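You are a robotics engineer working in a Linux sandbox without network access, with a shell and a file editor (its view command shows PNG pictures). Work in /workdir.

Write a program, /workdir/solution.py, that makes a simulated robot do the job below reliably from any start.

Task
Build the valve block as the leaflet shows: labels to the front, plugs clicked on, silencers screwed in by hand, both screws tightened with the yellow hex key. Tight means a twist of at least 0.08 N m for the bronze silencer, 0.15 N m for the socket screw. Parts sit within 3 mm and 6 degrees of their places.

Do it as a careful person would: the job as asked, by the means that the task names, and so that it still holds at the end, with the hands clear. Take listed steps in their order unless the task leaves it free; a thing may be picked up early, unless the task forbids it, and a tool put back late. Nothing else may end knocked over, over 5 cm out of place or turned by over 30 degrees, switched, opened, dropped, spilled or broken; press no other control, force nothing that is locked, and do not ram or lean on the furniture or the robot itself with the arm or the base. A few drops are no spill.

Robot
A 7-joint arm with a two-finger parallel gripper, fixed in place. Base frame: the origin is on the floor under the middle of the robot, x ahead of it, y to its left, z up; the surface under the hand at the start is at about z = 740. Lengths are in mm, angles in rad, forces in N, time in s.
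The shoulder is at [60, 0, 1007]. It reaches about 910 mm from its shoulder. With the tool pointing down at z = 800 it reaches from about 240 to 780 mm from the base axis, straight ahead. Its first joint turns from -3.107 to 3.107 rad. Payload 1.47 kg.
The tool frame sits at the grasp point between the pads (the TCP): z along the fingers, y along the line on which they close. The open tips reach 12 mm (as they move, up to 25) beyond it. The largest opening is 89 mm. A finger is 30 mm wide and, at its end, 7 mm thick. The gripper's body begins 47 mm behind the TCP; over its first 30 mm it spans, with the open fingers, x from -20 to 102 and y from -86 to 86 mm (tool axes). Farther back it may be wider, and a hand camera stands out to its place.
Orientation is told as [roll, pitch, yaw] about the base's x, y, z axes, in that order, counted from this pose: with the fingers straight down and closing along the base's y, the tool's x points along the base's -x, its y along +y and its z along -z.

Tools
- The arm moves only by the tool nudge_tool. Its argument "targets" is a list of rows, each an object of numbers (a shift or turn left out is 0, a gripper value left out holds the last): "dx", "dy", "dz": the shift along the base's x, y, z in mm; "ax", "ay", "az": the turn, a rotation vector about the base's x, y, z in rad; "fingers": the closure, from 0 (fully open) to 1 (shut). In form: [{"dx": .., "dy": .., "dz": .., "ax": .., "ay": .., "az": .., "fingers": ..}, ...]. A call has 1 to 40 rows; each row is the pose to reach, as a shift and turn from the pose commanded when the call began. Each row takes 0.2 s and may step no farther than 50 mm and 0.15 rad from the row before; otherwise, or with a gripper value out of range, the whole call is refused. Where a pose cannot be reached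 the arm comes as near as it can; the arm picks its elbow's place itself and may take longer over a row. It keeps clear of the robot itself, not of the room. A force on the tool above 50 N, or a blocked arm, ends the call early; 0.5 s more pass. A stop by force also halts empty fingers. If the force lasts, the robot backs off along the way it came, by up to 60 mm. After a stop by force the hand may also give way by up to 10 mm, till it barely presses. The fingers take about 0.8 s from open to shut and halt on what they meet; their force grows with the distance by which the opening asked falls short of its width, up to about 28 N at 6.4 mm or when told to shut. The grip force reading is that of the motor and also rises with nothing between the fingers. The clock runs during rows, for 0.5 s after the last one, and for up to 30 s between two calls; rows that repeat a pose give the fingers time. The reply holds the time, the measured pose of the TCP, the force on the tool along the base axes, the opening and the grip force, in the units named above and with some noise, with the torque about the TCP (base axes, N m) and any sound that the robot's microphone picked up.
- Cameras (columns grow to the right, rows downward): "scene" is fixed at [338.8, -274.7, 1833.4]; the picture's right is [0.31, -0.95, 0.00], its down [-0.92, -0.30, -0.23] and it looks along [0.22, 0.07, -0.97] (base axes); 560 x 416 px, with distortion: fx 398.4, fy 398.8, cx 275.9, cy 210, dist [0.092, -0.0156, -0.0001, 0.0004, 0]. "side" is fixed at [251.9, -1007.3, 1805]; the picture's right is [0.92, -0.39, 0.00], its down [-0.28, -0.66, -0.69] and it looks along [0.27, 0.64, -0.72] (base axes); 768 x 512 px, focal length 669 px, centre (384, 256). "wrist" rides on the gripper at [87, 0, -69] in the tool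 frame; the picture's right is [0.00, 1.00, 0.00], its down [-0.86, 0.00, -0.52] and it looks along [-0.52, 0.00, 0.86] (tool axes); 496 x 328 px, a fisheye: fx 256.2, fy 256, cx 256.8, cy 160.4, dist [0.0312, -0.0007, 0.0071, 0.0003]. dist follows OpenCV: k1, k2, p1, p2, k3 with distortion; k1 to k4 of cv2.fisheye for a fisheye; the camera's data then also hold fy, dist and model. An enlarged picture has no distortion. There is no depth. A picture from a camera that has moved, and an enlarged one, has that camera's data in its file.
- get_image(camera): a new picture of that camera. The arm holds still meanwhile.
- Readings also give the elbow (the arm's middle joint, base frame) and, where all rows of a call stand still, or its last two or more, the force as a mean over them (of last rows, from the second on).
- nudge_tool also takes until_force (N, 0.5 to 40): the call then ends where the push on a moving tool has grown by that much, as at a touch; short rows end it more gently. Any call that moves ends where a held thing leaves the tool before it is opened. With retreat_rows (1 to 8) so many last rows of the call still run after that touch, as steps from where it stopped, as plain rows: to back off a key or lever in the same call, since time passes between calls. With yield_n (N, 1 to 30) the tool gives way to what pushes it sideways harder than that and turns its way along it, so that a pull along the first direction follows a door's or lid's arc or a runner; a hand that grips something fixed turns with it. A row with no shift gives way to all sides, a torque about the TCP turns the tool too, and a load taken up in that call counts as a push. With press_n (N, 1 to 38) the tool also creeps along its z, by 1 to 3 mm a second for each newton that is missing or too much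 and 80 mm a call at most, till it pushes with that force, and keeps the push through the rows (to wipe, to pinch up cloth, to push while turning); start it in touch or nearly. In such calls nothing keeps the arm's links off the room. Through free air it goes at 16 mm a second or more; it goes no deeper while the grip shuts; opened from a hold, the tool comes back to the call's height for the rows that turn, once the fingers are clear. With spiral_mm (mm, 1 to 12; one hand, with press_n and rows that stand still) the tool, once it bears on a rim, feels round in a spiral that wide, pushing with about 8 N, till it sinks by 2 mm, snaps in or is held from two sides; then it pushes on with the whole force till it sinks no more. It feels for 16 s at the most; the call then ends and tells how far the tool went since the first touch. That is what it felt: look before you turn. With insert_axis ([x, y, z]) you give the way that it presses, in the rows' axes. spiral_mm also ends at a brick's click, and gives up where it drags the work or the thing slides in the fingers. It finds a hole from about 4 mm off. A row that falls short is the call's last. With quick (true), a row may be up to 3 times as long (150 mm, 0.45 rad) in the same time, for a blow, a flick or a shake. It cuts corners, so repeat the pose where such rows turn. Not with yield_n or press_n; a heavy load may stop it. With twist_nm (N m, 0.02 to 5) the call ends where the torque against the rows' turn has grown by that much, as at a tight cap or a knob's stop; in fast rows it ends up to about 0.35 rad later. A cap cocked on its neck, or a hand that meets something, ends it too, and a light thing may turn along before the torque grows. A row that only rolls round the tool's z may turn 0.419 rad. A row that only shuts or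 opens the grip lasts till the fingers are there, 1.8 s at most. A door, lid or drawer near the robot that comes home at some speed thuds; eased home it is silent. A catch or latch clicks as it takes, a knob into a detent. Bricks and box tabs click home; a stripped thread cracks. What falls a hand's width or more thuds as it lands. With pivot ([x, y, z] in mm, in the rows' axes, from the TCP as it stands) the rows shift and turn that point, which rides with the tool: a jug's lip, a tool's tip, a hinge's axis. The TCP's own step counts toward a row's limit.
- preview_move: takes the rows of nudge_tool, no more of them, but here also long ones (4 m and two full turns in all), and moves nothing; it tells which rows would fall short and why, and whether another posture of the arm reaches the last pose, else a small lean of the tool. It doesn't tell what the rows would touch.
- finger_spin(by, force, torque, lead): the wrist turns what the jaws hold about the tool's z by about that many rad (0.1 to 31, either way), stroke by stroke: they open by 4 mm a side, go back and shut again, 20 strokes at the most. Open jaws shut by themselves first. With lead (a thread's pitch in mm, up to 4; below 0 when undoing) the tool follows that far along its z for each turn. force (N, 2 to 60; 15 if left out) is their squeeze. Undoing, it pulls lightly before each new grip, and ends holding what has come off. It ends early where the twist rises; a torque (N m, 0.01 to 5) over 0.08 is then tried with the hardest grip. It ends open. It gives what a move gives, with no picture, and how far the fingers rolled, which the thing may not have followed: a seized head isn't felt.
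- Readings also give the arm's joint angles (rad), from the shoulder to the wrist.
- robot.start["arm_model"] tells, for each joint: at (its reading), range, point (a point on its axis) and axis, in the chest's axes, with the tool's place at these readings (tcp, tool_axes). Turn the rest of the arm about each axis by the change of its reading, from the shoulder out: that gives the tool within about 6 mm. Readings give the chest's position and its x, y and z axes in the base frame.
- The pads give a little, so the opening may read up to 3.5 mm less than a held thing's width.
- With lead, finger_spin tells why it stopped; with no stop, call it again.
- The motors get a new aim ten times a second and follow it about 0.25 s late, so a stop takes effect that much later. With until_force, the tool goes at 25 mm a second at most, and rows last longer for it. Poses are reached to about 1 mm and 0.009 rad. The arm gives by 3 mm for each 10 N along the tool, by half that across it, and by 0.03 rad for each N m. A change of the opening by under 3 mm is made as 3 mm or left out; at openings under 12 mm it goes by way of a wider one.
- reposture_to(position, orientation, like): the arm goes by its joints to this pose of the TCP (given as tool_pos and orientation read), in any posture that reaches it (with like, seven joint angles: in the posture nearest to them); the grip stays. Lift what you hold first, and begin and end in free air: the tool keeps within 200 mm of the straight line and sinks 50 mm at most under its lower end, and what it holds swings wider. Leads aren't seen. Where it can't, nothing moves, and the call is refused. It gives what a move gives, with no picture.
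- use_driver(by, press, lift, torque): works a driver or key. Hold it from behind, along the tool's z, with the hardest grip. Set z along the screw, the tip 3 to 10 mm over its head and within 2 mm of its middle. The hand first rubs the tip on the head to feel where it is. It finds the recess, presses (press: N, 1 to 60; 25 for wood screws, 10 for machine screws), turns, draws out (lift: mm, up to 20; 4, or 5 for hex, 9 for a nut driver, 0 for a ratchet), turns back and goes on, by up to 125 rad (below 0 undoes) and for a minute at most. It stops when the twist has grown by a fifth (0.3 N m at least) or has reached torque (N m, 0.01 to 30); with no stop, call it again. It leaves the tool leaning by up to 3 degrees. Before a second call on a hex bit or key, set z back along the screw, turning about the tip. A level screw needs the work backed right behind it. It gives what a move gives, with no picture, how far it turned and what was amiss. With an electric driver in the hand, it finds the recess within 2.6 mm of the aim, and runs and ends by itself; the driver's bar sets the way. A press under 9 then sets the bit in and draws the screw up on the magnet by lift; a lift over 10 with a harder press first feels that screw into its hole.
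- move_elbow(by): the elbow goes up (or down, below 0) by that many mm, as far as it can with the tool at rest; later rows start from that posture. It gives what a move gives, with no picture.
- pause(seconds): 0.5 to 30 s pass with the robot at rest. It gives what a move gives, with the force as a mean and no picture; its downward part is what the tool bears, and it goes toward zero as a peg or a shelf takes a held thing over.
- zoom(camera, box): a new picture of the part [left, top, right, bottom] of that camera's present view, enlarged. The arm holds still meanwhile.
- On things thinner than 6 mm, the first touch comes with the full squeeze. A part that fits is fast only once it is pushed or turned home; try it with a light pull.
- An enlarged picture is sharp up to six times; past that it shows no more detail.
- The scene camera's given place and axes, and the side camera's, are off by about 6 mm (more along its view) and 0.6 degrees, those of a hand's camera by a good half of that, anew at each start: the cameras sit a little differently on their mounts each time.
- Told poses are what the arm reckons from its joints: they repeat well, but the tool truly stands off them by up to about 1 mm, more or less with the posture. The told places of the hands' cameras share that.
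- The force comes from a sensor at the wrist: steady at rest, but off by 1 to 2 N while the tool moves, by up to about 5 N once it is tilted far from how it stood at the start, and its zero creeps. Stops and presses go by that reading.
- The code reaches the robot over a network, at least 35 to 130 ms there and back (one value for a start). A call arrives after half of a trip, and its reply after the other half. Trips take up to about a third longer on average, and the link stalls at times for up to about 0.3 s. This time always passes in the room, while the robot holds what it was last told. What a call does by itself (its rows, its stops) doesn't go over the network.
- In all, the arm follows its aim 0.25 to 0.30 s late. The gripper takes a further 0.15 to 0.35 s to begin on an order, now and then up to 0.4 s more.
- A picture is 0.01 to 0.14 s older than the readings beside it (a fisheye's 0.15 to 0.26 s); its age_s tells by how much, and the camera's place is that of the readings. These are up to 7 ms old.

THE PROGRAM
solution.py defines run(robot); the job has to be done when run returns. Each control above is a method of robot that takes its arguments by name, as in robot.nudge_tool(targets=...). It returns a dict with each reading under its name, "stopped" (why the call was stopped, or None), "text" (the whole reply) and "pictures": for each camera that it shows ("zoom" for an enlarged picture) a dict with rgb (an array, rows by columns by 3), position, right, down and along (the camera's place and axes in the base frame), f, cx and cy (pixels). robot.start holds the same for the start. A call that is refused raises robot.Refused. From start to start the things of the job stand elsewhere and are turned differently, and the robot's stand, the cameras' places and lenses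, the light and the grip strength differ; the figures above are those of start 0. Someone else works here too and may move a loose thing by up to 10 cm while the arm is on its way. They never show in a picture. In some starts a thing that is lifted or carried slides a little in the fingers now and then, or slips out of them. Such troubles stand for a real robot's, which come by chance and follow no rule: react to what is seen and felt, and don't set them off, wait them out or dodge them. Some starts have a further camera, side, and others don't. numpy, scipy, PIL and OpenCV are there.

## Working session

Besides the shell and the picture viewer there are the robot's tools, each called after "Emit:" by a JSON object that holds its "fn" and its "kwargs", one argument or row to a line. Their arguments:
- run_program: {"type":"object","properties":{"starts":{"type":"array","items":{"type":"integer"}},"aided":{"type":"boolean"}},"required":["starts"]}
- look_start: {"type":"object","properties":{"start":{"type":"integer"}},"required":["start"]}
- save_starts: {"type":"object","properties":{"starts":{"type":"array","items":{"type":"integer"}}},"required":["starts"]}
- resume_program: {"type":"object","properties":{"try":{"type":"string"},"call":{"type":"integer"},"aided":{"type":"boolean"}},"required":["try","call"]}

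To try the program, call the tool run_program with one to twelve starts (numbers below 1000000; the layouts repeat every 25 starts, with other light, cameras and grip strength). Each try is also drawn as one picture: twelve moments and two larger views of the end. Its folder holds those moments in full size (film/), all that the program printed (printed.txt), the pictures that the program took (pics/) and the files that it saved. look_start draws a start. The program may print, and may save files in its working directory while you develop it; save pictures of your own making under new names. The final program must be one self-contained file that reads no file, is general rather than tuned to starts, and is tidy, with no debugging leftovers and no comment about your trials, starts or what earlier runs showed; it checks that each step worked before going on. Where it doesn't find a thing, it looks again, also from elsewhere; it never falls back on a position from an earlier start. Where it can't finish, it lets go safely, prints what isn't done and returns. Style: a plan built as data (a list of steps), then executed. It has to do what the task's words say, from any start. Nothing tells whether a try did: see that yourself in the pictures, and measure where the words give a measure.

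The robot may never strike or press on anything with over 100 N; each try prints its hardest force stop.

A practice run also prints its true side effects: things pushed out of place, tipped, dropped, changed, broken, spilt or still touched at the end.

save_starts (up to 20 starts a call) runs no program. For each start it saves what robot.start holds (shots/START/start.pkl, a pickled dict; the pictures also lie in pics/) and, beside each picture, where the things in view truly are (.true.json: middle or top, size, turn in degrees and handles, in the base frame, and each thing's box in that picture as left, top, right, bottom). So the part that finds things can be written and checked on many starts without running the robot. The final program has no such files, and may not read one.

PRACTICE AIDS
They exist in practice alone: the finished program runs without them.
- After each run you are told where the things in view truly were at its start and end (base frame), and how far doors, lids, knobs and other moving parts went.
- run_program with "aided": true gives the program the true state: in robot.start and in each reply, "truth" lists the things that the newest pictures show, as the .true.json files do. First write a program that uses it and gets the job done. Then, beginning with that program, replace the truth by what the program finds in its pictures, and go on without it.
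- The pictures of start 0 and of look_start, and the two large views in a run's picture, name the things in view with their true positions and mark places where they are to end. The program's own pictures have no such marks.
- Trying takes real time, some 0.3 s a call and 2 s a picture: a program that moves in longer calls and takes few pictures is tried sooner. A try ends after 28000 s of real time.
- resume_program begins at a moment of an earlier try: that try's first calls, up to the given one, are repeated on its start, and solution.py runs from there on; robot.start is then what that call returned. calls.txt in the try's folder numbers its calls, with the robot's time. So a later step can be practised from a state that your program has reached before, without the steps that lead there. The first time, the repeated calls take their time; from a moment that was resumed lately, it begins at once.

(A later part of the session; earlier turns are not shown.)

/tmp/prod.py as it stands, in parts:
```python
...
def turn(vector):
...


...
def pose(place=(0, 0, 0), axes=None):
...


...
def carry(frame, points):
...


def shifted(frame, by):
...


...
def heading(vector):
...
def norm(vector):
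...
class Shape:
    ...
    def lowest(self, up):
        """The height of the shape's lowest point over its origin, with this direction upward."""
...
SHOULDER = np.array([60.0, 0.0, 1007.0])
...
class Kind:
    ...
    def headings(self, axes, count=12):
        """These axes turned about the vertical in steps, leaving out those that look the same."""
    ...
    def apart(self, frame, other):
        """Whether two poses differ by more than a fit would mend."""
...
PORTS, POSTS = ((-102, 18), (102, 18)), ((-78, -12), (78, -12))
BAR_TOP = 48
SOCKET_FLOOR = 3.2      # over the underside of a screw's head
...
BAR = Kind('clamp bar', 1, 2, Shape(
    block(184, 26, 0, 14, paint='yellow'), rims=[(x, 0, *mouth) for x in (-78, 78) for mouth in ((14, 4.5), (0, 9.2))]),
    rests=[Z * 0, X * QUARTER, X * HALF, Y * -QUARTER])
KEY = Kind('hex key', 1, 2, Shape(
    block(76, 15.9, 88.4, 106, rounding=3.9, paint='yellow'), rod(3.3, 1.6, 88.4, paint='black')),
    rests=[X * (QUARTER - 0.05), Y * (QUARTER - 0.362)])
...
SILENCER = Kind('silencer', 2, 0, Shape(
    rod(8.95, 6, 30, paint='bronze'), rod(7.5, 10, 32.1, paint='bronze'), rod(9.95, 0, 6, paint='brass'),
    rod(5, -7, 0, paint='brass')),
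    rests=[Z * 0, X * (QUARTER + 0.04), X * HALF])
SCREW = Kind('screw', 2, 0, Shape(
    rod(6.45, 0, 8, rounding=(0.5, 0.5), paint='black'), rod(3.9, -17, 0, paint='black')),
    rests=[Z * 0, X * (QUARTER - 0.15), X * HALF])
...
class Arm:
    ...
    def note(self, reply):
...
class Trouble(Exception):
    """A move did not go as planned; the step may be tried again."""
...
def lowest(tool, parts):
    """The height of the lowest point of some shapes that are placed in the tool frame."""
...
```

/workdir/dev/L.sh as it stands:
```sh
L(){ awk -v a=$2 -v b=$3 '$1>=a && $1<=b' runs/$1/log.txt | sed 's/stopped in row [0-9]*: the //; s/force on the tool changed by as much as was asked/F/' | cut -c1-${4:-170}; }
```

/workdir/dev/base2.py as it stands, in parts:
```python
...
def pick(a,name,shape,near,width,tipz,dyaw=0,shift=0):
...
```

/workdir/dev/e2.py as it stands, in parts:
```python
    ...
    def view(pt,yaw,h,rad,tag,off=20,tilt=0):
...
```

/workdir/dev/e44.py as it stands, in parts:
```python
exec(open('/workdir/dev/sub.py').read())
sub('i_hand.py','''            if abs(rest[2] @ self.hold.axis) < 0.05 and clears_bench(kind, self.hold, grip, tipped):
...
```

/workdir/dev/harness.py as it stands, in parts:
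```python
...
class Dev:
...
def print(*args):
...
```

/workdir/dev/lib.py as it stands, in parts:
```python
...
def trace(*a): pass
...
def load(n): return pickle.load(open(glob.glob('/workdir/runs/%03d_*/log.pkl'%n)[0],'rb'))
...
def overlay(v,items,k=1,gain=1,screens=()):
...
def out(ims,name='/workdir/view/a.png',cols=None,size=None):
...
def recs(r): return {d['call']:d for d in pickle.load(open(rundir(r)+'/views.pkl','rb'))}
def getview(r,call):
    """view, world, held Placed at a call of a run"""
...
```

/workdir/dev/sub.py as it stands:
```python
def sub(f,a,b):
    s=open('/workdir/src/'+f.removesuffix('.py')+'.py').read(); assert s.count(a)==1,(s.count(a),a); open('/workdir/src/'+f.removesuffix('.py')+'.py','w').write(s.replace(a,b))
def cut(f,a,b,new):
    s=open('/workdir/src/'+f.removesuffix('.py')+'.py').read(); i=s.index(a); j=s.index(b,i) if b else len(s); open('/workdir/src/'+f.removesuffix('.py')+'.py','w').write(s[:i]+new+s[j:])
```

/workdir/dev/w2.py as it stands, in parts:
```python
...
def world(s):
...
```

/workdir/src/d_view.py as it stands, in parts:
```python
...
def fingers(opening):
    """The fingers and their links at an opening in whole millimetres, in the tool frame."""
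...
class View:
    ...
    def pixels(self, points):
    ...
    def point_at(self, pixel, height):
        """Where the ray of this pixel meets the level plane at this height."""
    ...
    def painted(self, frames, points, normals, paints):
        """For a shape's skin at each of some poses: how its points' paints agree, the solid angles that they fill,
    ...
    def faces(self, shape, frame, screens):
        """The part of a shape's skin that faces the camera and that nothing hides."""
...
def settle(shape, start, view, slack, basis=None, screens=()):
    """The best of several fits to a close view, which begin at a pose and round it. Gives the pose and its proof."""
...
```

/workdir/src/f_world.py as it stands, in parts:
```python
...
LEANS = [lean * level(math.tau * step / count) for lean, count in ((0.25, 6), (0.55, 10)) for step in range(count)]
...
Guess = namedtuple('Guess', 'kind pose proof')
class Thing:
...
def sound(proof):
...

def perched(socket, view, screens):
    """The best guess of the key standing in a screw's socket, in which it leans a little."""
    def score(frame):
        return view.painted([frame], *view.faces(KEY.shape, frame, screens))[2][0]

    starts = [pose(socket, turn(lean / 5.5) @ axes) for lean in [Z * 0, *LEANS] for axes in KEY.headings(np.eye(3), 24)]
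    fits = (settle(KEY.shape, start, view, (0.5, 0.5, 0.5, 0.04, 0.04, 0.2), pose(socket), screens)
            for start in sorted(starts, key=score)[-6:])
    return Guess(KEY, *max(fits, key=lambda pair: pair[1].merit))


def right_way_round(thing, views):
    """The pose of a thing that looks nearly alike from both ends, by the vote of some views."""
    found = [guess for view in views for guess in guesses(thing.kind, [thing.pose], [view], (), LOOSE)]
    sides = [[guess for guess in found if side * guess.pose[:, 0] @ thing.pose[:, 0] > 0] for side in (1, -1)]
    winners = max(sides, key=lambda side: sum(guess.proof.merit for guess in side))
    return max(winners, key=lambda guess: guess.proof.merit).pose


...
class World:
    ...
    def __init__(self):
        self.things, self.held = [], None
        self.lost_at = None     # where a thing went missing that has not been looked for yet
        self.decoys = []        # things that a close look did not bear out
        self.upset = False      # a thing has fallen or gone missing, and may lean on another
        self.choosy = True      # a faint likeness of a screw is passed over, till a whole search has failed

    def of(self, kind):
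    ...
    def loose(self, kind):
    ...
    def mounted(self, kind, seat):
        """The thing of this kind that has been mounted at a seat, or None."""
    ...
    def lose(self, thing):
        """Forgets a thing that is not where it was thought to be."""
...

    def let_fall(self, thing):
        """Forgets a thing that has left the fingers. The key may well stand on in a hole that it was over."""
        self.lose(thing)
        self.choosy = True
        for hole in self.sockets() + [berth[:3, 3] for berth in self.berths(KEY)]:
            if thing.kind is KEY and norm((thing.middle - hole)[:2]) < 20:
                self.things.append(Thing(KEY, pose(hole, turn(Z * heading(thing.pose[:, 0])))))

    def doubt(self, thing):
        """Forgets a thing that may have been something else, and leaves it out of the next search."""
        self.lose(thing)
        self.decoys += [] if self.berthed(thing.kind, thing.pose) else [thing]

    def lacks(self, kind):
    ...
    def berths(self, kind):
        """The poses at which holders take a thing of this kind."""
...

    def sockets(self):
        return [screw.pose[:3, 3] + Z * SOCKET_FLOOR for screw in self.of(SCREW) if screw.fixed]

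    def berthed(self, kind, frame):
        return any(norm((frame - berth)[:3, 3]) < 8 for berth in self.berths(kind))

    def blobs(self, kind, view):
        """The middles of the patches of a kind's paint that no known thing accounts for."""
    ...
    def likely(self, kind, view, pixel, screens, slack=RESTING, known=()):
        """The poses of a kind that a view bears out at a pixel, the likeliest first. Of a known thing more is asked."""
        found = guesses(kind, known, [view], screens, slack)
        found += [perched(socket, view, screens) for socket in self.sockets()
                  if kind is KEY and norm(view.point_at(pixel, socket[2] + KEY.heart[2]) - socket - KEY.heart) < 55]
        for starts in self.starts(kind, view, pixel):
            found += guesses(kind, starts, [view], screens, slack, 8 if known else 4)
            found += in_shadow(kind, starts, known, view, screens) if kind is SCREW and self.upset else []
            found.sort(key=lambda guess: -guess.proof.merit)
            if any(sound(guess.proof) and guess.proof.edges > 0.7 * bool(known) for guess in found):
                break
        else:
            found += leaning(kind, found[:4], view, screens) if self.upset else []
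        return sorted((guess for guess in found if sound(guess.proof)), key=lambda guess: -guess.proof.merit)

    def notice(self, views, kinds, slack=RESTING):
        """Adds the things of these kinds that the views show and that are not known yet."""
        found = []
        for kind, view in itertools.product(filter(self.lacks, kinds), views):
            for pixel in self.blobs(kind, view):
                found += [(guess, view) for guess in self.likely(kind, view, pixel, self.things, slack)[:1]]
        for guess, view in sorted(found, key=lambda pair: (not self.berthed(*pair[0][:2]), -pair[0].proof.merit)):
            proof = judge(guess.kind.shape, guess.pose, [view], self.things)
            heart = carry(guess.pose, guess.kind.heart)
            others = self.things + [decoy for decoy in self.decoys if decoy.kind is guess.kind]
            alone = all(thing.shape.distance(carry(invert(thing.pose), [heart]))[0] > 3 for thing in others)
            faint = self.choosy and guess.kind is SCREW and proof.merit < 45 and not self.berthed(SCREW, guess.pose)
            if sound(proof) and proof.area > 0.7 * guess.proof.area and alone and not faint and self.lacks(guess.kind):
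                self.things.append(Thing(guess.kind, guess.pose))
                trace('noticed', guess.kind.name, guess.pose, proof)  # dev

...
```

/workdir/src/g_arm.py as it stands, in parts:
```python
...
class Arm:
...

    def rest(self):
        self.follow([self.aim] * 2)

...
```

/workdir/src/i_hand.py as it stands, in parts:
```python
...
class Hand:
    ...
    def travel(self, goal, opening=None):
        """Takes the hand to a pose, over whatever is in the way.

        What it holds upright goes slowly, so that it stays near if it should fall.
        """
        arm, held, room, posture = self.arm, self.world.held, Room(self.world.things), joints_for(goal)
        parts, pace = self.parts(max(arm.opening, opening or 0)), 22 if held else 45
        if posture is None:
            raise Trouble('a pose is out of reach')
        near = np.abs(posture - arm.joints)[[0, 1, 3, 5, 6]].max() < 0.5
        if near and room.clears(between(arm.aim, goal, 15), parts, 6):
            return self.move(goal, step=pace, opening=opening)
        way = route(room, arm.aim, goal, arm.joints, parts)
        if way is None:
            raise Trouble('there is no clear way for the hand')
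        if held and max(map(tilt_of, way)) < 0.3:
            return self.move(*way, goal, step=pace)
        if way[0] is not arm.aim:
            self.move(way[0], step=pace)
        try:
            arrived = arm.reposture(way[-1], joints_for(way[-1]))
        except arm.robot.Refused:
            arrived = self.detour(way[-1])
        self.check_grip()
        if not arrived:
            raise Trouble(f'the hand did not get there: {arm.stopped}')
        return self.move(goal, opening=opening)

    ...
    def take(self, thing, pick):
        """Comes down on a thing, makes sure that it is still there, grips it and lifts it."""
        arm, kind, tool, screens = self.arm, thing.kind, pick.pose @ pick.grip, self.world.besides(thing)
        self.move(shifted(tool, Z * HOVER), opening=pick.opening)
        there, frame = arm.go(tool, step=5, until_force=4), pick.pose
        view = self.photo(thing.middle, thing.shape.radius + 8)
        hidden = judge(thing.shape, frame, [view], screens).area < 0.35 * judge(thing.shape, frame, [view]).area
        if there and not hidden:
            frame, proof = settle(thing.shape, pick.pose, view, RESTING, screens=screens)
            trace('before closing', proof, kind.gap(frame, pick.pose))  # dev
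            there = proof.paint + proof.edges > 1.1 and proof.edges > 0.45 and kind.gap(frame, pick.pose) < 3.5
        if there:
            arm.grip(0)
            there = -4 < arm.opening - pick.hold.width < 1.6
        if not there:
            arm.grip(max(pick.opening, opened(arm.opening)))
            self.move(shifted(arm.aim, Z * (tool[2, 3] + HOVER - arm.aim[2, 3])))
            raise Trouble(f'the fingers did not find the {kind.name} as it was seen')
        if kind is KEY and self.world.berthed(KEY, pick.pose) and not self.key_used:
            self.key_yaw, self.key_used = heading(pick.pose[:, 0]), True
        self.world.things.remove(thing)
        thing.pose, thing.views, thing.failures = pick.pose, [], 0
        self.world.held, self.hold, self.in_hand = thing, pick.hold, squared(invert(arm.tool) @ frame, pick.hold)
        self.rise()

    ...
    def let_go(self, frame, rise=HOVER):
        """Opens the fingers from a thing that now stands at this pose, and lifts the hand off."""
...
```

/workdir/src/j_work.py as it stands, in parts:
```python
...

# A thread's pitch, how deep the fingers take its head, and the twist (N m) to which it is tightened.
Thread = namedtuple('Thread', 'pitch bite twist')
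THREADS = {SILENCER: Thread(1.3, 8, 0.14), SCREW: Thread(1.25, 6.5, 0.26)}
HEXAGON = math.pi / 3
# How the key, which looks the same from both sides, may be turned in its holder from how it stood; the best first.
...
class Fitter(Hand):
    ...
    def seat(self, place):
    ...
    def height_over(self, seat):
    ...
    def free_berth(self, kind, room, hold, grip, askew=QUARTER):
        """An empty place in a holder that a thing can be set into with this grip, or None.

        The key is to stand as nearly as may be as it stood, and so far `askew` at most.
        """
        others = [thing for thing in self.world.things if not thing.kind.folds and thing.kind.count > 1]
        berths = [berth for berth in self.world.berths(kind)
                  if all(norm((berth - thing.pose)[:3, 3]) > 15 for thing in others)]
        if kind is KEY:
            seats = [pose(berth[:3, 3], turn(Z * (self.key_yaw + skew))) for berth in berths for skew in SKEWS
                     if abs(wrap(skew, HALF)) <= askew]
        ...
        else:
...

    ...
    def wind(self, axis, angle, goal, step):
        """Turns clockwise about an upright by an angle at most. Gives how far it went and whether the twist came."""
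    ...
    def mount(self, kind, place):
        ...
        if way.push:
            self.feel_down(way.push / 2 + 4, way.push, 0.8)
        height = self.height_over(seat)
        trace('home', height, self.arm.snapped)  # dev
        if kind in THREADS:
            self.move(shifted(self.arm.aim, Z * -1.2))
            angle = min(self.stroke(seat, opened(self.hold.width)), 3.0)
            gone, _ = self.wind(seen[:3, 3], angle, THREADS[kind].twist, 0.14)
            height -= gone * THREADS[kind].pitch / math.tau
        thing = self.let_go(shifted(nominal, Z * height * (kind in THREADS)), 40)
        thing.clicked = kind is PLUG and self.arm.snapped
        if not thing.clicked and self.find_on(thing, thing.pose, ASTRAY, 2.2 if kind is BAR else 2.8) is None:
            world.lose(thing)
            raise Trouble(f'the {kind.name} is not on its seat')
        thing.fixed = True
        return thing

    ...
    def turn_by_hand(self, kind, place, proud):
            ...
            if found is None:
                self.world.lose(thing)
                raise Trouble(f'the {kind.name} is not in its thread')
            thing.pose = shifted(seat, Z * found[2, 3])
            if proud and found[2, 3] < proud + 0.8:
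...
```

View /workdir/view/a.png

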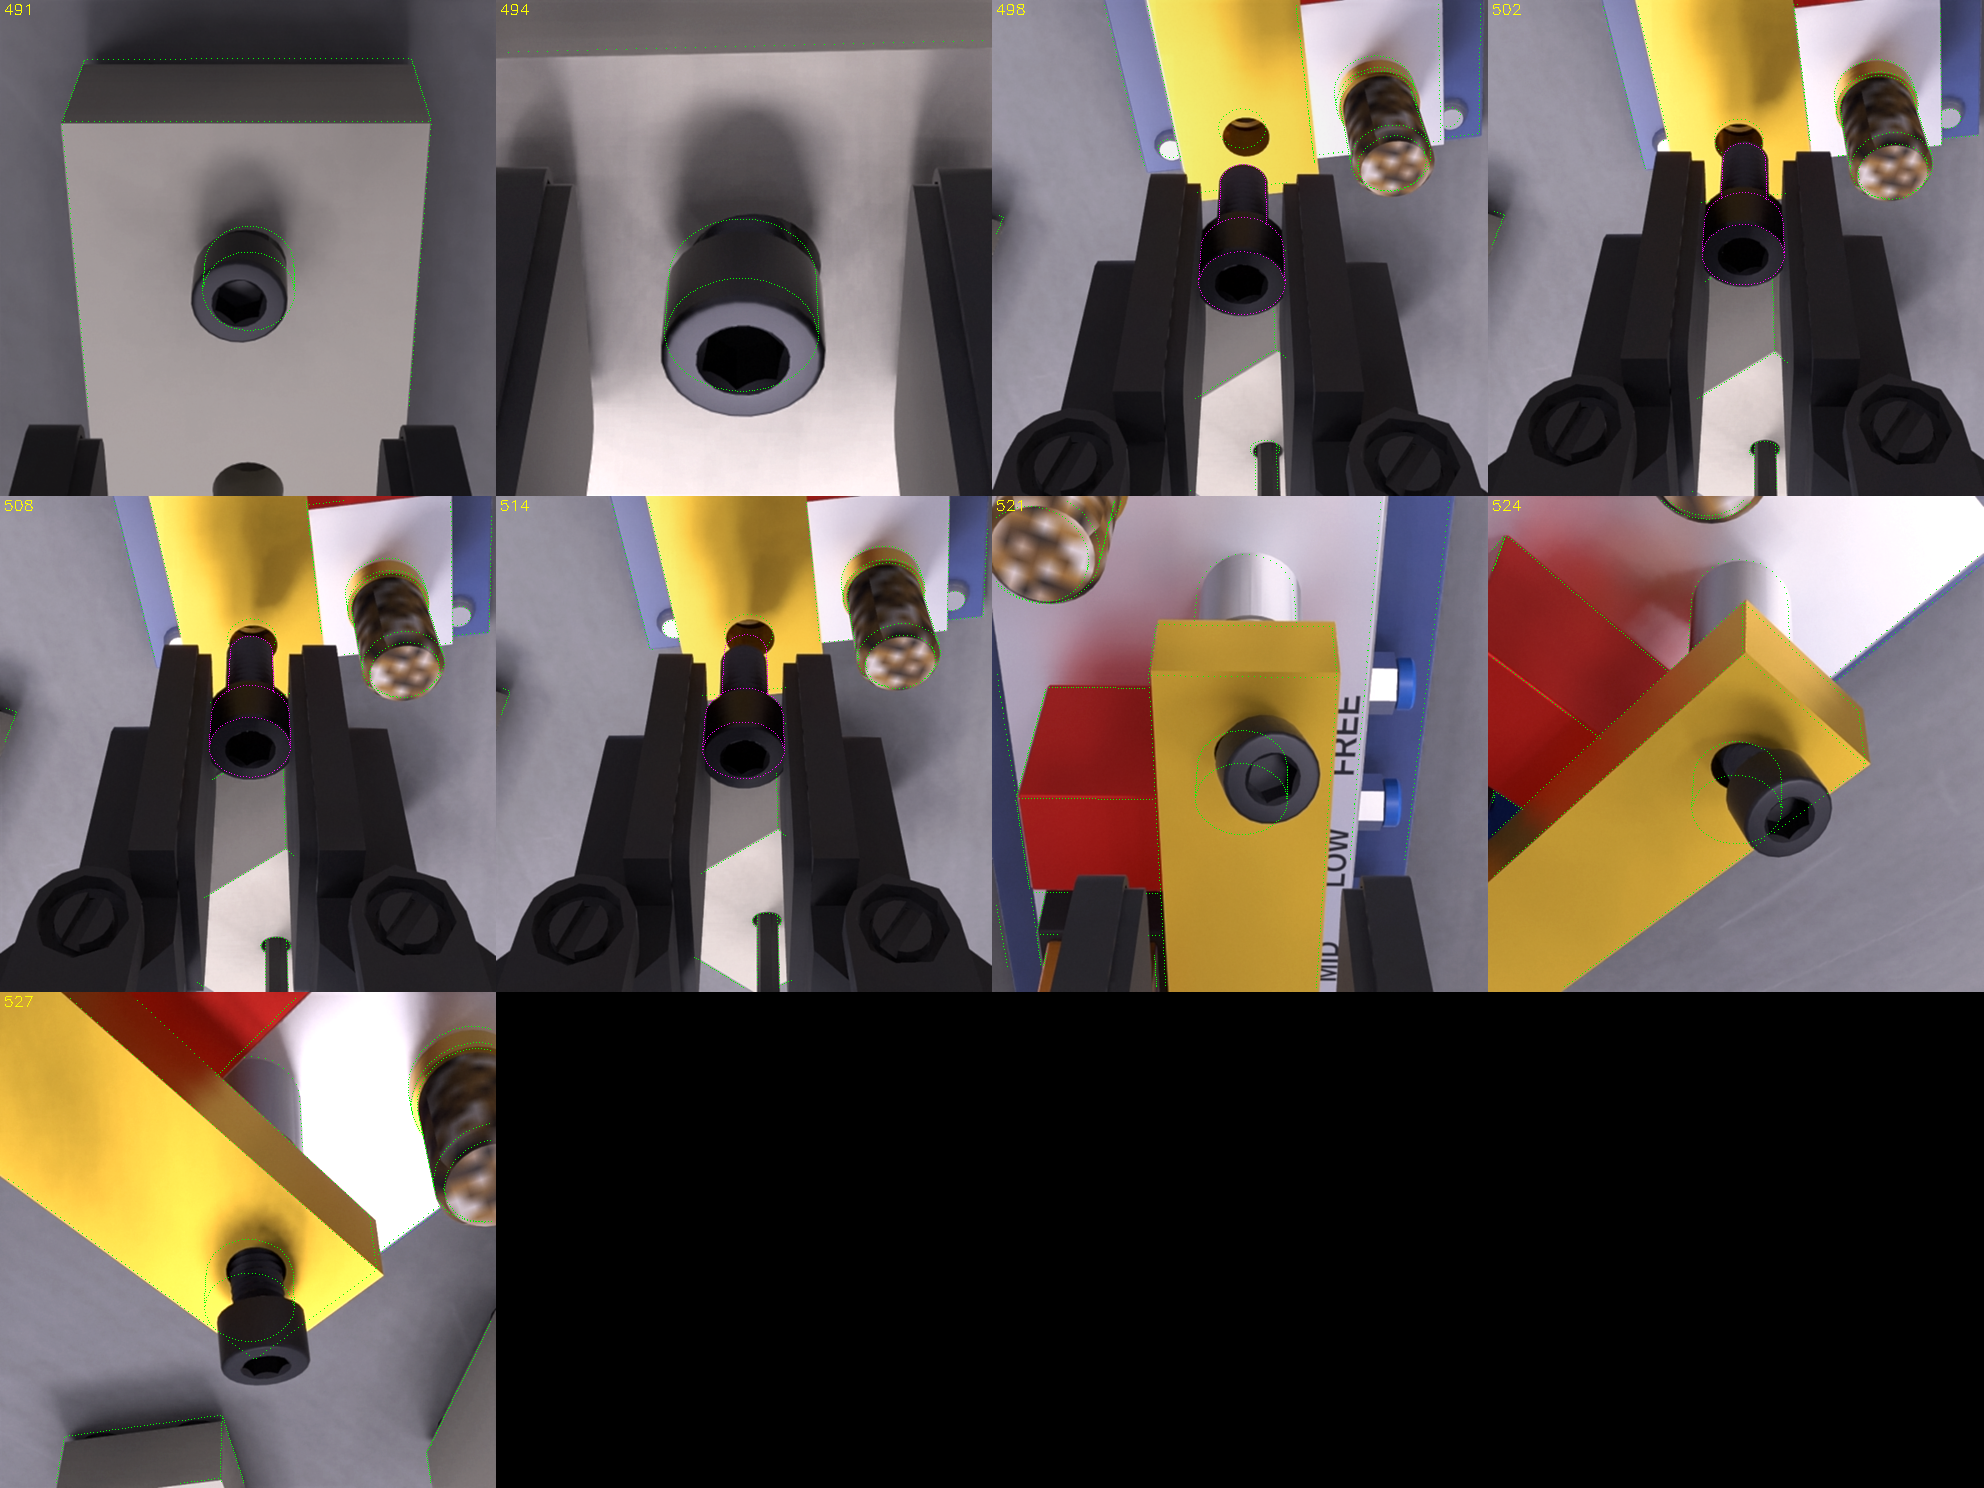

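```bash
cd /workdir; grep -h " rim .* None" runs/04*/log.txt | awk '{printf "%.1f\n",$4}' | sort -n | uniq -c | tr '\n' ';'; echo; cat dev/harness.py | head -70; python3 - <<'E'
exec(open('/workdir/dev/lib.py').read())
R=recs('042_start418')
for c in R:
    if 380<c<440: print(c,np.round(R[c]['tool'][:3,3],1))
s=pickle.load(open('/workdir/runs/042_start418/state16.pkl','rb'))
print(s['arm']['tool'][:3,3],s['arm']['aim'][:3,3])
for d in sorted(glob.glob('/workdir/runs/042_*')):
    o=[]
    for f in sorted(glob.glob(d+'/state*.pkl')):
        s=pickle.load(open(f,'rb')); o.append((s['arm']['tool']-s['arm']['aim'])[2,3])
    print(d[-3:],' '.join('%.1f'%x for x in o))
E
sed -n '385,397p' runs/042_start418/calls.txt; . dev/L.sh;  L 042_start418 370 392
```

```text
      3 3.1;      2 3.2;      2 3.3;      3 3.4;      2 3.5;      3 3.6;     11 3.7;     14 3.8;      6 3.9;      6 4.0;      5 4.1;     10 4.2;      2 4.3;      2 4.4;      1 4.5;      1 6.9;      1 7.2;


# ================================================================ dev harness
import builtins, pickle, copyreg, os, time, traceback, glob
np.set_printoptions(suppress=True, linewidth=250, precision=2)
class Dev:
    calls = 0; t = 0.0; log = open('log.txt', 'w'); views = []; fitter = None
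def _fmt(a):
    if isinstance(a, np.ndarray) and a.shape == (4, 4):
        return '<%s yaw %.2f zz %.2f>' % (np.round(a[:3, 3], 1), heading(a[:, 0]), a[2, 2])
    if isinstance(a, Proof): return 'P(a%d s%.2f p%.2f e%.2f m%d)' % a
    if isinstance(a, (float, np.floating)): return '%.3f' % a
    if isinstance(a, np.ndarray) and a.shape == (6,): return '%s%s' % (np.round(a[:3], 2), np.array2string(a[3:], precision=3))
    if isinstance(a, str): return a.split(';')[0][:110] if a.startswith('stopped') else a
    return str(a)
def trace(*args):
    if args[0] == 'view':
        v, f = args[1], Dev.fitter
        Dev.views.append(dict(call=Dev.calls, tool=v.tool, opening=f.arm.opening, f=v.focal, cx=v.centre[0], cy=v.centre[1], mount=f.eye.mount, cast=f.eye.cast,
                              things=[(t.kind.name, t.pose, t.fixed) for t in f.world.things], held=f.world.held and (f.world.held.kind.name, f.in_hand), truth=Dev.truth))
        pickle.dump(Dev.views, open('views.pkl', 'wb')); return
    builtins.print('%4d %6.1f' % (Dev.calls, Dev.t), *map(_fmt, args), file=Dev.log, flush=True)
def print(*args):
    builtins.print('[%d]' % Dev.calls, *args); trace('!!', *args)
class Counted:
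    def __init__(self, robot): self._r = robot; self.start = robot.start; self.Refused = robot.Refused; Dev.truth = None
    def __getattr__(self, name):
        def call(**k):
            try: r = getattr(self._r, name)(**k)
            except self._r.Refused as e: trace('REFUSED', name, str(e)[:200]); raise
            Dev.calls += 1; Dev.t = r.get('time') or Dev.t; Dev.truth = r.get('truth')
            for l in r['text'].splitlines():
                if l.startswith('heard') or 'out of reach' in l or 'passed its limit' in l or 'left the' in l or 'short' in l: trace('>>', l[:200])
            return r
        return call
def _state(f):
    th = lambda t: t and dict(t.__dict__, kind=t.kind.name, shape=None, views=[])
    return dict(things=[th(t) for t in f.world.things], held=th(f.world.held), mount=f.eye.mount, cast=f.eye.cast, lens={k: v for k, v in f.eye.lens.items()},
                arm={k: v for k, v in f.arm.__dict__.items() if k not in ('robot', 'reply')}, hold=f.hold and f.world.held and [h is f.hold for h in HOLDS[f.world.held.kind]].index(True),
                rest={k: v for k, v in f.__dict__.items() if k not in ('arm', 'world', 'eye', 'hold')}, calls=Dev.calls)
def _restore(robot, s):
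    def th(d):
        k = next(k for k in KINDS if k.name == d['kind']); t = Thing(k, d['pose']); t.__dict__.update(d, kind=k, shape=k.shape); return t
    robot.start = dict(robot.start, pictures={'wrist': s['lens']}, **{'opening': 0, 'stopped': None, 'tool_pos': [0, 0, 0], 'orientation': [0, 0, 0], 'wrist_force': [0] * 3, 'moment': [0] * 3, 'joint angles': [0] * 7})
    f = Fitter(robot); f.__dict__.update(s['rest']); f.arm.__dict__.update(s['arm']); f.eye.mount, f.eye.cast = s['mount'], s['cast']
    f.world.things = [th(d) for d in s['things']]; f.world.held = s['held'] and th(s['held'])
    f.hold = f.world.held and HOLDS[f.world.held.kind][s['hold']]; Dev.calls = s['calls']
    return f
def run(robot):
    robot = Counted(robot); first = 0
    if RESUME:
        first = RESUME[1]; fitter = _restore(robot, pickle.load(open('/workdir/runs/%s/state%02d.pkl' % RESUME, 'rb')))
    else: fitter = Fitter(robot)
    Dev.fitter = fitter
    try:
        for number, step in list(enumerate(PLAN))[first:LAST]:
            pickle.dump(_state(fitter), open('state%02d.pkl' % number, 'wb')); trace('==== step', number, step.words, 'cpu %.0f' % time.process_time())
            if number in SKIP: continue
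            if not carry_out(fitter, step):
                fitter.leave(); print('Not done from step', number, step.words); return
        pickle.dump(_state(fitter), open('state%02d.pkl' % (number + 1), 'wb')); print('done')
    except Exception:
        trace(traceback.format_exc()); raise
383 [ 628.5 -223.8  845.7]
391 [ 627.7 -224.3  878.9]
393 [ 455.2 -412.6  852.8]
396 [ 456.7 -409.1  796. ]
400 [ 628.3 -102.3  891.1]
406 [ 628.6 -103.3  891.3]
413 [ 628.2  -13.7 1026.9]
416 [ 503.8 -340.2  829.8]
420 [ 504.4 -341.2  816.7]
426 [ 432.6 -445.3  847.4]
429 [ 433.5 -444.5  793.3]
433 [ 628.3 -100.5  885.2]
437 [ 628.5 -101.6  872. ]
[ 627.7 -224.3  878.9] [ 627.76724552 -224.2009645   875.27475739]
403 0.0 0.3 0.3 -0.1 0.6 -0.3 0.3 0.5 0.6 0.2 2.6 2.6 0.8 0.8 -0.4 -0.4 1.3 0.7 -0.2 0.8 0.4 -0.3 -0.1 -0.4 -0.5
405 0.0 0.2 0.9 0.1 0.9 0.2 0.1 0.1 -0.1 0.0 2.1 2.1 -0.0 -0.0 1.8 1.8 0.2 0.6 0.2 0.2 -0.6 0.6 0.0 1.4 0.0
409 0.0 -0.1 0.9 -0.1 0.2 0.2 0.2 0.6 0.6 0.3 1.9 1.9 0.6 0.6 -0.3 -0.3 -0.2 0.9 0.3 0.3 0.2 -0.3 0.4 0.1 -0.2
411 0.0 0.3 1.3 0.3 1.3 0.2 0.8 0.1 0.4 0.4 0.4 0.4 0.4 0.4 0.2 0.2 0.5 -0.2 0.3 0.1 -0.4 -0.6 -0.2 -0.7 -0.4
413 0.0 -0.0 0.2 0.2 1.5 0.2 0.2 2.6 0.2 2.1 0.3 0.3 1.0 1.0 0.5 0.5 4.4 0.1 -0.2 0.7 0.1 0.3 -0.3 1.1 0.4
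414 0.0 -0.4 -0.0 -0.5 0.8 0.4 0.3 -0.0 0.4 1.1 0.4 0.4 0.2 0.2 0.6 0.6 5.0 -0.1 -0.4 0.8 0.2 -0.5 0.2 1.2 0.0
415 0.0 0.5 0.9 0.7 1.2 0.2 0.2 -0.0 1.3 1.6 0.6 0.6 0.0 0.0 0.2 0.2 0.5 0.3 -0.2 0.3 0.3 -0.2 -0.4 0.3 -0.3
416 0.0 -0.1 1.2 0.5 0.4 0.7 0.6 0.4 0.8 0.7 1.8 1.8 0.9 0.9 2.9 2.9 1.1 1.1 -0.3 0.2 -0.5 -0.2 -0.7 1.9 -0.8
418 0.0 -0.4 2.5 0.3 0.8 0.5 0.6 0.4 0.0 0.0 0.2 0.2 0.5 0.5 0.7 0.7 3.6 0.5 -0.0
420 0.0 0.2 0.3 0.2 -0.0 0.7 1.9 -0.1 0.3 0.3 1.3 1.3 1.9 1.9 0.4 0.4 0.3 0.1 0.2 0.8 0.7 -0.3 0.4 0.4 0.4
423 0.0 -0.2 1.0 0.5 -0.3 -0.7 0.1 -0.0 0.2 0.4 0.4 0.4 1.9 1.9 0.1 0.1 0.1 0.2 -0.2 0.7 0.1 -0.2 -0.2 -0.2 0.1
424 0.0 -0.1 0.1 0.4 0.2 -0.2 0.7 0.4 2.1 0.2 0.6 0.6 2.1 2.1 0.4 0.4 0.1 -0.5 -0.5 0.6 0.7 0.1 -0.4 -0.2 0.3
385 694.6 s nudge_tool
386 696.2 s nudge_tool
387 698.1 s nudge_tool
388 699.7 s nudge_tool
389 700.8 s nudge_tool
390 702.0 s nudge_tool
391 702.0 s zoom
392 705.7 s nudge_tool
393 705.8 s zoom
394 707.7 s nudge_tool
395 710.6 s nudge_tool
396 710.6 s zoom
397 712.1 s nudge_tool
 373  681.7 base manifold [ 0.43 -0.1  -0.02] P(a4940 s0.50 p1.00 e0.91 m674)
 373  681.7 held 0 [-0.   -0.   -0.05][ 0.    -0.003  0.   ] P(a4426 s1.00 p0.97 e0.89 m832) P(a4426 s1.00 p0.97 e0.89 m832)
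 377  687.9 rim -0.345 F
 379  688.9 base manifold [0.09 0.14 0.  ] P(a4725 s0.51 p0.97 e0.92 m510)
 379  688.9 held 0 [-0.23  0.07 -0.03][ 0.002  0.001 -0.   ] P(a4430 s1.00 p0.97 e0.88 m822) P(a4430 s1.00 p0.97 e0.88 m822)
 380  690.1 over [0. 0. 0.] [ 0.17 -0.12  7.27]
 381  691.5 tap [0. 0. 0.] [ 0.17 -0.12  4.97] [-0.1 -0.4 -2.8]
 383  692.4 base manifold [-0.26 -0.21  0.01] P(a4738 s0.51 p0.99 e0.97 m812)
 383  692.4 held 0 [ 0.64 -0.02  0.03][-0.    -0.012 -0.   ] P(a4429 s1.00 p0.97 e0.89 m824) P(a4429 s1.00 p0.97 e0.89 m824)
 385  694.6 over [-0.3  0.3  0. ] [-0.85  0.24  7.05]
 386  696.2 tap [-0.3  0.3  0. ] [-0.76  0.08  3.97] [-0.4 -0.4 -1.3]
 387  698.1 pushed [-0.43  0.19  0.76] [-1.   0.2  2. ]
 388  699.7 home 0.627 False
 391  702.0 measured clamp bar [-0.96 -0.06 -0.02] [ 0.55  0.56 -0.53][-0.004 -0.002 -0.003] P(a4326 s1.00 p0.99 e1.00 m956)
 391  702.0 ==== step 16 start the left screw in its post cpu 83
```

```bash
cd /workdir; python3 - <<'E'
import glob,re
for kind,steps in (('silencer',(1,3)),('screw',(16,18))):
    o=[]
    for f in sorted(glob.glob('/workdir/runs/04*/log.txt')):
        L=open(f).read().split('==== step ')
        for i,b in enumerate(L):
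            if b.split(' ')[0].isdigit() and int(b.split(' ')[0]) in steps and i+1<len(L):
                h=re.findall(r' home ([-\d.]+)',b); m=re.findall(r'measured \w+ \[.*?\] \[(.*?)\]',L[i+1])
                if h and m: o.append((float(h[-1]),float(m[0].split()[2])))
    print(kind,' '.join('%.1f/%.1f'%x for x in sorted(o)))
E
```

```text
silencer 3.7/4.0 3.7/4.0 3.8/3.5 3.8/3.7 3.8/3.5 3.9/4.0 3.9/4.0 3.9/3.8 3.9/4.0 4.0/4.1 4.0/3.8 4.0/4.0 4.0/4.1 4.0/4.0 4.0/3.6 4.0/3.8 4.0/3.7 4.0/3.8 4.0/4.1 4.0/3.8 4.0/3.9 4.0/4.0 4.0/4.1 4.1/3.9 4.1/4.0 4.1/3.7 4.1/4.1 4.1/4.2 4.1/3.7 4.1/3.7 4.1/4.2 4.1/3.9 4.1/4.1 4.2/3.6 4.2/3.6 4.2/4.0 4.2/4.0 4.2/4.1 4.2/3.9 4.2/3.7 4.2/3.9 4.2/4.1 4.2/4.1 4.2/3.8 4.2/3.6 4.2/3.9 4.2/3.7 4.3/3.7 4.3/3.9 4.3/3.6 4.3/3.9 4.3/3.7 4.3/3.7 4.3/3.6 4.3/3.8 4.3/4.0 4.3/4.0 4.3/4.2 4.3/3.6 4.3/4.2 4.3/3.8 4.3/3.9 4.4/4.0 4.4/4.1 4.4/3.7 4.5/3.7 4.6/3.3 4.6/3.7 5.4/3.8 5.4/3.8 5.6/3.8 5.6/3.8
screw 5.8/5.8 6.2/5.6 6.3/5.9 6.3/5.7 6.3/5.9 6.4/5.8 6.4/5.7 6.4/5.8 6.4/5.6 6.5/5.8 6.5/5.7 6.5/5.8 6.5/5.8 6.5/5.8 6.5/5.9 6.5/6.0 6.5/5.8 6.5/5.9 6.6/5.8 6.6/6.1 6.6/5.7 6.6/5.8 6.6/5.8 6.6/6.0 6.6/6.0 6.6/5.7 6.6/5.7 6.7/6.1 6.7/5.8 6.7/5.7 6.7/5.7 6.7/5.9 6.7/5.9 6.7/5.9 6.8/5.7 6.8/5.8 6.8/6.2 6.8/5.5 6.8/6.0 6.8/6.1 6.8/6.1 6.9/6.2 6.9/6.0 6.9/5.8 6.9/5.9 6.9/6.2 6.9/5.9 6.9/6.7 6.9/5.9 7.0/5.8 7.0/5.5 7.0/5.9 7.0/6.2 7.0/5.8 7.0/5.8 7.1/5.7 7.1/6.1 7.2/5.9 7.2/6.3 7.2/6.1 7.3/5.6 7.7/6.0 7.8/5.9 7.9/5.7 8.1/6.0 8.1/5.6 8.2/6.0 8.3/5.6 9.2/5.8 9.3/5.8
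```

```bash
cd /workdir; cp -r src dev/bak/src042; cat > /tmp/e4.py <<'E'
exec(open('/workdir/dev/sub.py').read())
# A
sub('g_arm',"""    def rest(self):
""","""    def realign(self):
        \"\"\"Takes the measured height for the aim's if a stop has left the two apart. The hand has to be free.\"\"\"
        off = (self.tool - self.aim)[2, 3]
        self.aim = shifted(self.aim, Z * off * (abs(off) > 1.2))

    def rest(self):
""")
sub('i_hand',"""        if posture is None:
            raise Trouble('a pose is out of reach')
""","""        if posture is None:
            raise Trouble('a pose is out of reach')
        arm.realign()
""")
# B
sub('f_world',"""        self.upset = False ""","""        self.homes = []         # things as they stood in their holders, whose places take no other kind
        self.upset = False """)
sub('i_hand',"""        self.world.things.remove(thing)
        thing.pose, thing.views""","""        self.world.homes += [Thing(kind, pick.pose)] * self.world.berthed(kind, pick.pose)
        self.world.things.remove(thing)
        thing.pose, thing.views""")
sub('j_work',"""        others = [thing for thing in self.world.things if not thing.kind.folds and thing.kind.count > 1]
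""","""        others = [thing for thing in self.world.things + [home for home in self.world.homes if home.kind is not kind]
                  if thing.kind in THREADS]
""")
# C
cut('f_world',"def perched(","def right_way_round",'''def perched(kind, hole, view, screens):
    """The best guess of the key or a screw standing loosely with its tip in a hole, in which it leans a little."""
    def score(frame):
        return view.painted([frame], *view.faces(kind.shape, frame, screens))[2][0]

    play, slack = (0.18, (0.5, 0.5, 0.5, 0.04, 0.04, 0.2)) if kind is KEY else (0.5, (1, 1, 1, 0.1, 0.1, 0.2))
    starts = [on_tip(kind, hole, turn(lean * play) @ axes)
              for lean in [Z * 0, *LEANS] for axes in kind.headings(np.eye(3), 24)]
    fits = (settle(kind.shape, start, view, slack, pose(hole), screens) for start in sorted(starts, key=score)[-6:])
    return Guess(kind, *max(fits, key=lambda pair: pair[1].merit))


def on_tip(kind, hole, axes):
    return pose(hole, axes) @ pose(Z * -min(kind.shape.lowest(Z), 0))


''')
cut('f_world',"    def let_fall(","    def doubt",'''    def let_fall(self, thing):
        """Forgets a thing that has left the fingers. The key or a screw may well stand on in a hole that it was over."""
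        self.lose(thing)
        self.choosy, kind = True, thing.kind
        for hole in self.holes(kind) + [berth[:3, 3] for berth in self.berths(KEY) if kind is KEY]:
            if norm((thing.middle - hole)[:2]) < 20:
                self.things.append(Thing(kind, on_tip(kind, hole, turn(Z * heading(thing.pose[:, 0])))))

''')
cut('f_world',"    def sockets(","    def berthed",'''    def holes(self, kind):
        """The places in the work where the tip of a thing of this kind can stand loosely."""
        if kind is KEY:
            return [screw.pose[:3, 3] + Z * SOCKET_FLOOR for screw in self.of(SCREW) if screw.fixed]
        seats = [bar.pose @ pose((x, 0, 3.6)) for bar in self.of(BAR) if bar.fixed and kind is SCREW for x, _ in POSTS]
        return [seat[:3, 3] for seat in seats if not self.mounted(SCREW, seat)]

''')
sub('f_world',"""        found += [perched(socket, view, screens) for socket in self.sockets()
                  if kind is KEY and norm(view.point_at(pixel, socket[2] + KEY.heart[2]) - socket - KEY.heart) < 55]
""","""        for hole in self.holes(kind):
            heart = carry(on_tip(kind, hole, np.eye(3)), kind.heart)
            if norm(view.point_at(pixel, heart[2]) - heart) < kind.shape.radius:
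                found.append(perched(kind, hole, view, screens))
""")
sub('j_work',"""# A thread's pitch, how deep the fingers take its head, and the twist (N m) to which it is tightened.
Thread = namedtuple('Thread', 'pitch bite twist')
THREADS = {SILENCER: Thread(1.3, 8, 0.14), SCREW: Thread(1.25, 6.5, 0.26)}
""","""# A thread's pitch, how deep the fingers take its head, how high it stands over its seat once it is begun, and the
# twist (N m) to which it is tightened.
Thread = namedtuple('Thread', 'pitch bite begun twist')
THREADS = {SILENCER: Thread(1.3, 8, 3.9, 0.14), SCREW: Thread(1.25, 6.5, 5.9, 0.26)}
""")
sub('j_work',"""        height = self.height_over(seat)
        trace('home', height, self.arm.snapped)  # dev
""","""        trace('home', self.height_over(seat), self.arm.snapped)  # dev
""")
sub('j_work',"""            gone, _ = self.wind(seen[:3, 3], angle, THREADS[kind].twist, 0.14)
            height -= gone * THREADS[kind].pitch / math.tau
        thing = self.let_go(shifted(nominal, Z * height * (kind in THREADS)), 40)
""","""            self.wind(seen[:3, 3], angle, THREADS[kind].twist, 0.14)
        thing = self.let_go(shifted(nominal, Z * (THREADS[kind].begun if kind in THREADS else 0)), 40)
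""")
sub('j_work',"""            world.lose(thing)
            raise Trouble(f'the {kind.name} is not on its seat')
""","""            world.let_fall(thing)
            raise Trouble(f'the {kind.name} is not on its seat')
""")
sub('j_work',"""                self.world.lose(thing)
                raise Trouble(f'the {kind.name} is not in its thread')
""","""                self.world.let_fall(thing)
                raise Trouble(f'the {kind.name} is not in its thread')
""")
# D
sub('f_world',"""            if sound(proof) and proof.area > 0.7 * guess.proof.area and alone and not faint and self.lacks(guess.kind):
""","""            faint |= guess.kind is SCREW and not (heart[0] > 260 and norm((heart - SHOULDER)[:2]) < 850)
            if sound(proof) and proof.area > 0.7 * guess.proof.area and alone and not faint and self.lacks(guess.kind):
""")
E
python3 /tmp/e4.py; grep -n "sockets\|perched\|let_fall" src/*.py dev/harness.py; python3 dev/build.py prod; cat > dev/s3.py <<'E'
exec(open('/workdir/dev/lib.py').read())
r='042_start418'; ims=[]
print(KEY.shape.radius,SCREW.shape.radius,KEY.shape.lowest(Z))
for c in (521,524,527,530,533):
    if c not in recs(r): continue
    v,W,_=getview(r,c); W.things=[t for t in W.things if t.fixed or t.kind is not SCREW]; W.upset=True
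    (h,)=W.holes(SCREW); px=v.pixels(h+Z*21); t=time.time()
    print(c,h,'blobs',[np.round(v.point_at(b,h[2]+21)[:2]) for b in W.blobs(SCREW,v)])
    F=W.likely(SCREW,v,px,W.things)
    print('   ',[(np.round(g.pose[:3,3],1),round(g.pose[2,2],3),np.round(g.proof[2:],2)) for g in F][:3],time.time()-t)
    ims+=[overlay(v,[(SCREW.shape,g.pose) for g in F[:1]],screens=W.things)]
out(ims,cols=3,size=400)
E
python3 dev/s3.py
```

```text
src/f_world.py:69:def perched(kind, hole, view, screens):
src/f_world.py:153:    def let_fall(self, thing):
src/f_world.py:239:                found.append(perched(kind, hole, view, screens))
src/i_hand.py:52:                self.world.let_fall(held)
src/j_work.py:312:            world.let_fall(thing)
src/j_work.py:343:                self.world.let_fall(thing)
src/j_work.py:428:            world.let_fall(key)
2222 lines
unused: [] []
long lines: 1
65.05415052093142 14.066005118725075 1.6
521 [ 628.44815975 -258.07841505  813.6       ] blobs [array([ 665., -233.])]
    [(array([ 625.8, -262.5,  829.9]), np.float64(0.945), array([ 0.83,  0.97, 82.87]))] 2.320014715194702
524 [ 628.44815975 -258.07841505  813.6       ] blobs [array([ 620., -262.])]
    [(array([ 626. , -262.1,  830. ]), np.float64(0.934), array([ 0.85,  0.94, 87.48]))] 3.0908145904541016
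527 [ 628.44815975 -258.07841505  813.6       ] blobs [array([ 646., -287.]), array([ 623., -267.]), array([ 600., -263.])]
    [(array([ 625.9, -263. ,  829.7]), np.float64(0.932), array([ 0.95,  0.94, 95.94]))] 3.9174628257751465
530 [ 628.44815975 -258.07841505  813.6       ] blobs [array([ 663., -103.]), array([ 645., -263.]), array([ 543., -255.]), array([ 606., -258.]), array([ 626., -266.]), array([ 559., -224.])]
    [(array([ 626.1, -263. ,  829.3]), np.float64(0.941), array([ 0.84,  0.93, 89.7 ]))] 1.2307162284851074
533 [ 628.44815975 -258.07841505  813.6       ] blobs [array([ 557., -366.]), array([ 553., -347.]), array([ 669., -231.])]
    [(array([ 626.3, -262.6,  829.8]), np.float64(0.95), array([ 0.68,  0.97, 75.88]))] 1.2984941005706787
```

View /workdir/view/a.png

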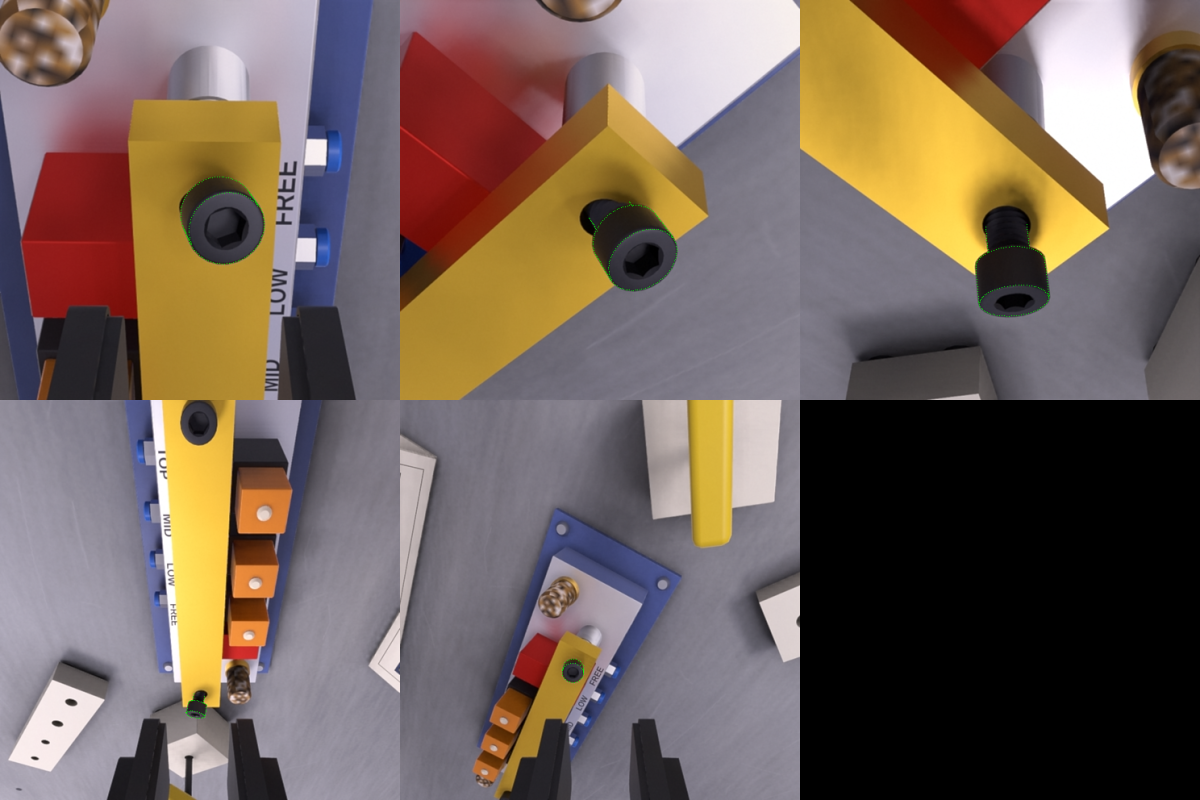

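```bash
cd /workdir; awk 'length>120 && !/# dev/' src/*.py; cat > /tmp/e5.py <<'E'
exec(open('/workdir/dev/sub.py').read())
sub('f_world','The key or a screw may well stand on in a hole that it was over.','The key or a screw may stand on in a hole that it was over.')
E
python3 /tmp/e5.py; cat > dev/x10.py <<'E'

_restore0 = _restore
def _restore(robot, s):
    f = _restore0(robot, s); Dev.calls = 526
    f.arm.note(robot.pause(seconds=0.5)); f.arm.aim = f.arm.tool
    (t,) = f.world.loose(SCREW); t.pose = shifted(f.seat((*POSTS[1], BAR_TOP)), Z * 5.9); f.world.let_fall(t)
    return f
E
python3 dev/build.py resume=042_start418:18 last=20 exp=dev/x10.py; sed -n '524,528p' runs/042_start418/calls.txt
```

```text
        """Forgets a thing that has left the fingers. The key or a screw may well stand on in a hole that it was over."""
resume at call 489
2317 lines
524 937.9 s zoom
525 940.4 s reposture_to
526 941.4 s nudge_tool
527 941.4 s zoom
528 943.0 s reposture_to
```

Emit:
{"fn": "resume_program", "kwargs": {
  "try": "042_start418",
  "call": 526
}}

```text
start 418: the program ran to its end; ended at 1101 s after 77 calls; force stops 0; side effects: none; picture: runs/043_start418/film.png
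truly, at the start (base frame, mm): air valve middle [753.0, 155.0, 760.0], turned -107.0 degrees; air valve middle [740.0, 99.0, 760.0], turned -71.0 degrees; air valve middle [664.0, 69.0, 760.0], turned -85.0 degrees; blanking block middle [602.0, 308.0, 757.0], turned -95.0 degrees; clamp bar middle [463.0, -148.0, 747.0], turned 105.0 degrees; indicator plug middle [672.0, 184.0, 753.0], turned -114.0 degrees; indicator plug middle [687.0, 14.0, 749.0], turned 102.0 degrees; indicator plug middle [484.0, 30.0, 749.0], turned 101.0 degrees; bronze silencer middle [504.0, -340.0, 778.0], turned -124.0 degrees; socket screw middle [457.0, -410.0, 761.0], turned -124.0 degrees; bronze silencer middle [481.0, -375.0, 778.0], turned -124.0 degrees; socket screw middle [433.0, -444.0, 761.0], turned -124.0 degrees
truly, at the end (base frame, mm): air valve middle [641.0, -196.0, 796.0], turned -90.0 degrees; air valve middle [641.0, -164.0, 796.0], turned -90.0 degrees; air valve middle [641.0, -131.0, 796.0], turned -90.0 degrees; blanking block middle [640.0, -228.0, 793.0], turned -90.0 degrees; clamp bar middle [628.0, -180.0, 817.0], turned 90.0 degrees; indicator plug middle [655.0, -131.0, 823.0], turned -90.0 degrees; indicator plug middle [655.0, -164.0, 823.0], turned -90.0 degrees; indicator plug middle [655.0, -196.0, 823.0], turned -90.0 degrees; bronze silencer middle [658.0, -78.0, 789.0], turned -122.0 degrees; socket screw middle [628.0, -258.0, 820.0], turned 85.0 degrees; bronze silencer middle [658.0, -282.0, 789.0], turned -21.0 degrees; socket screw middle [628.0, -102.0, 820.0], turned 87.0 degrees; t-handle hex key middle [616.0, -398.0, 801.0], turned -56.0 degrees; key holder middle [616.0, -398.0, 766.0], turned -56.0 degrees; parts holder middle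 [469.0, -392.0, 753.0], turned -124.0 degrees; leaflet middle [895.0, -107.0, 873.0], turned -94.0 degrees
[603] done
```

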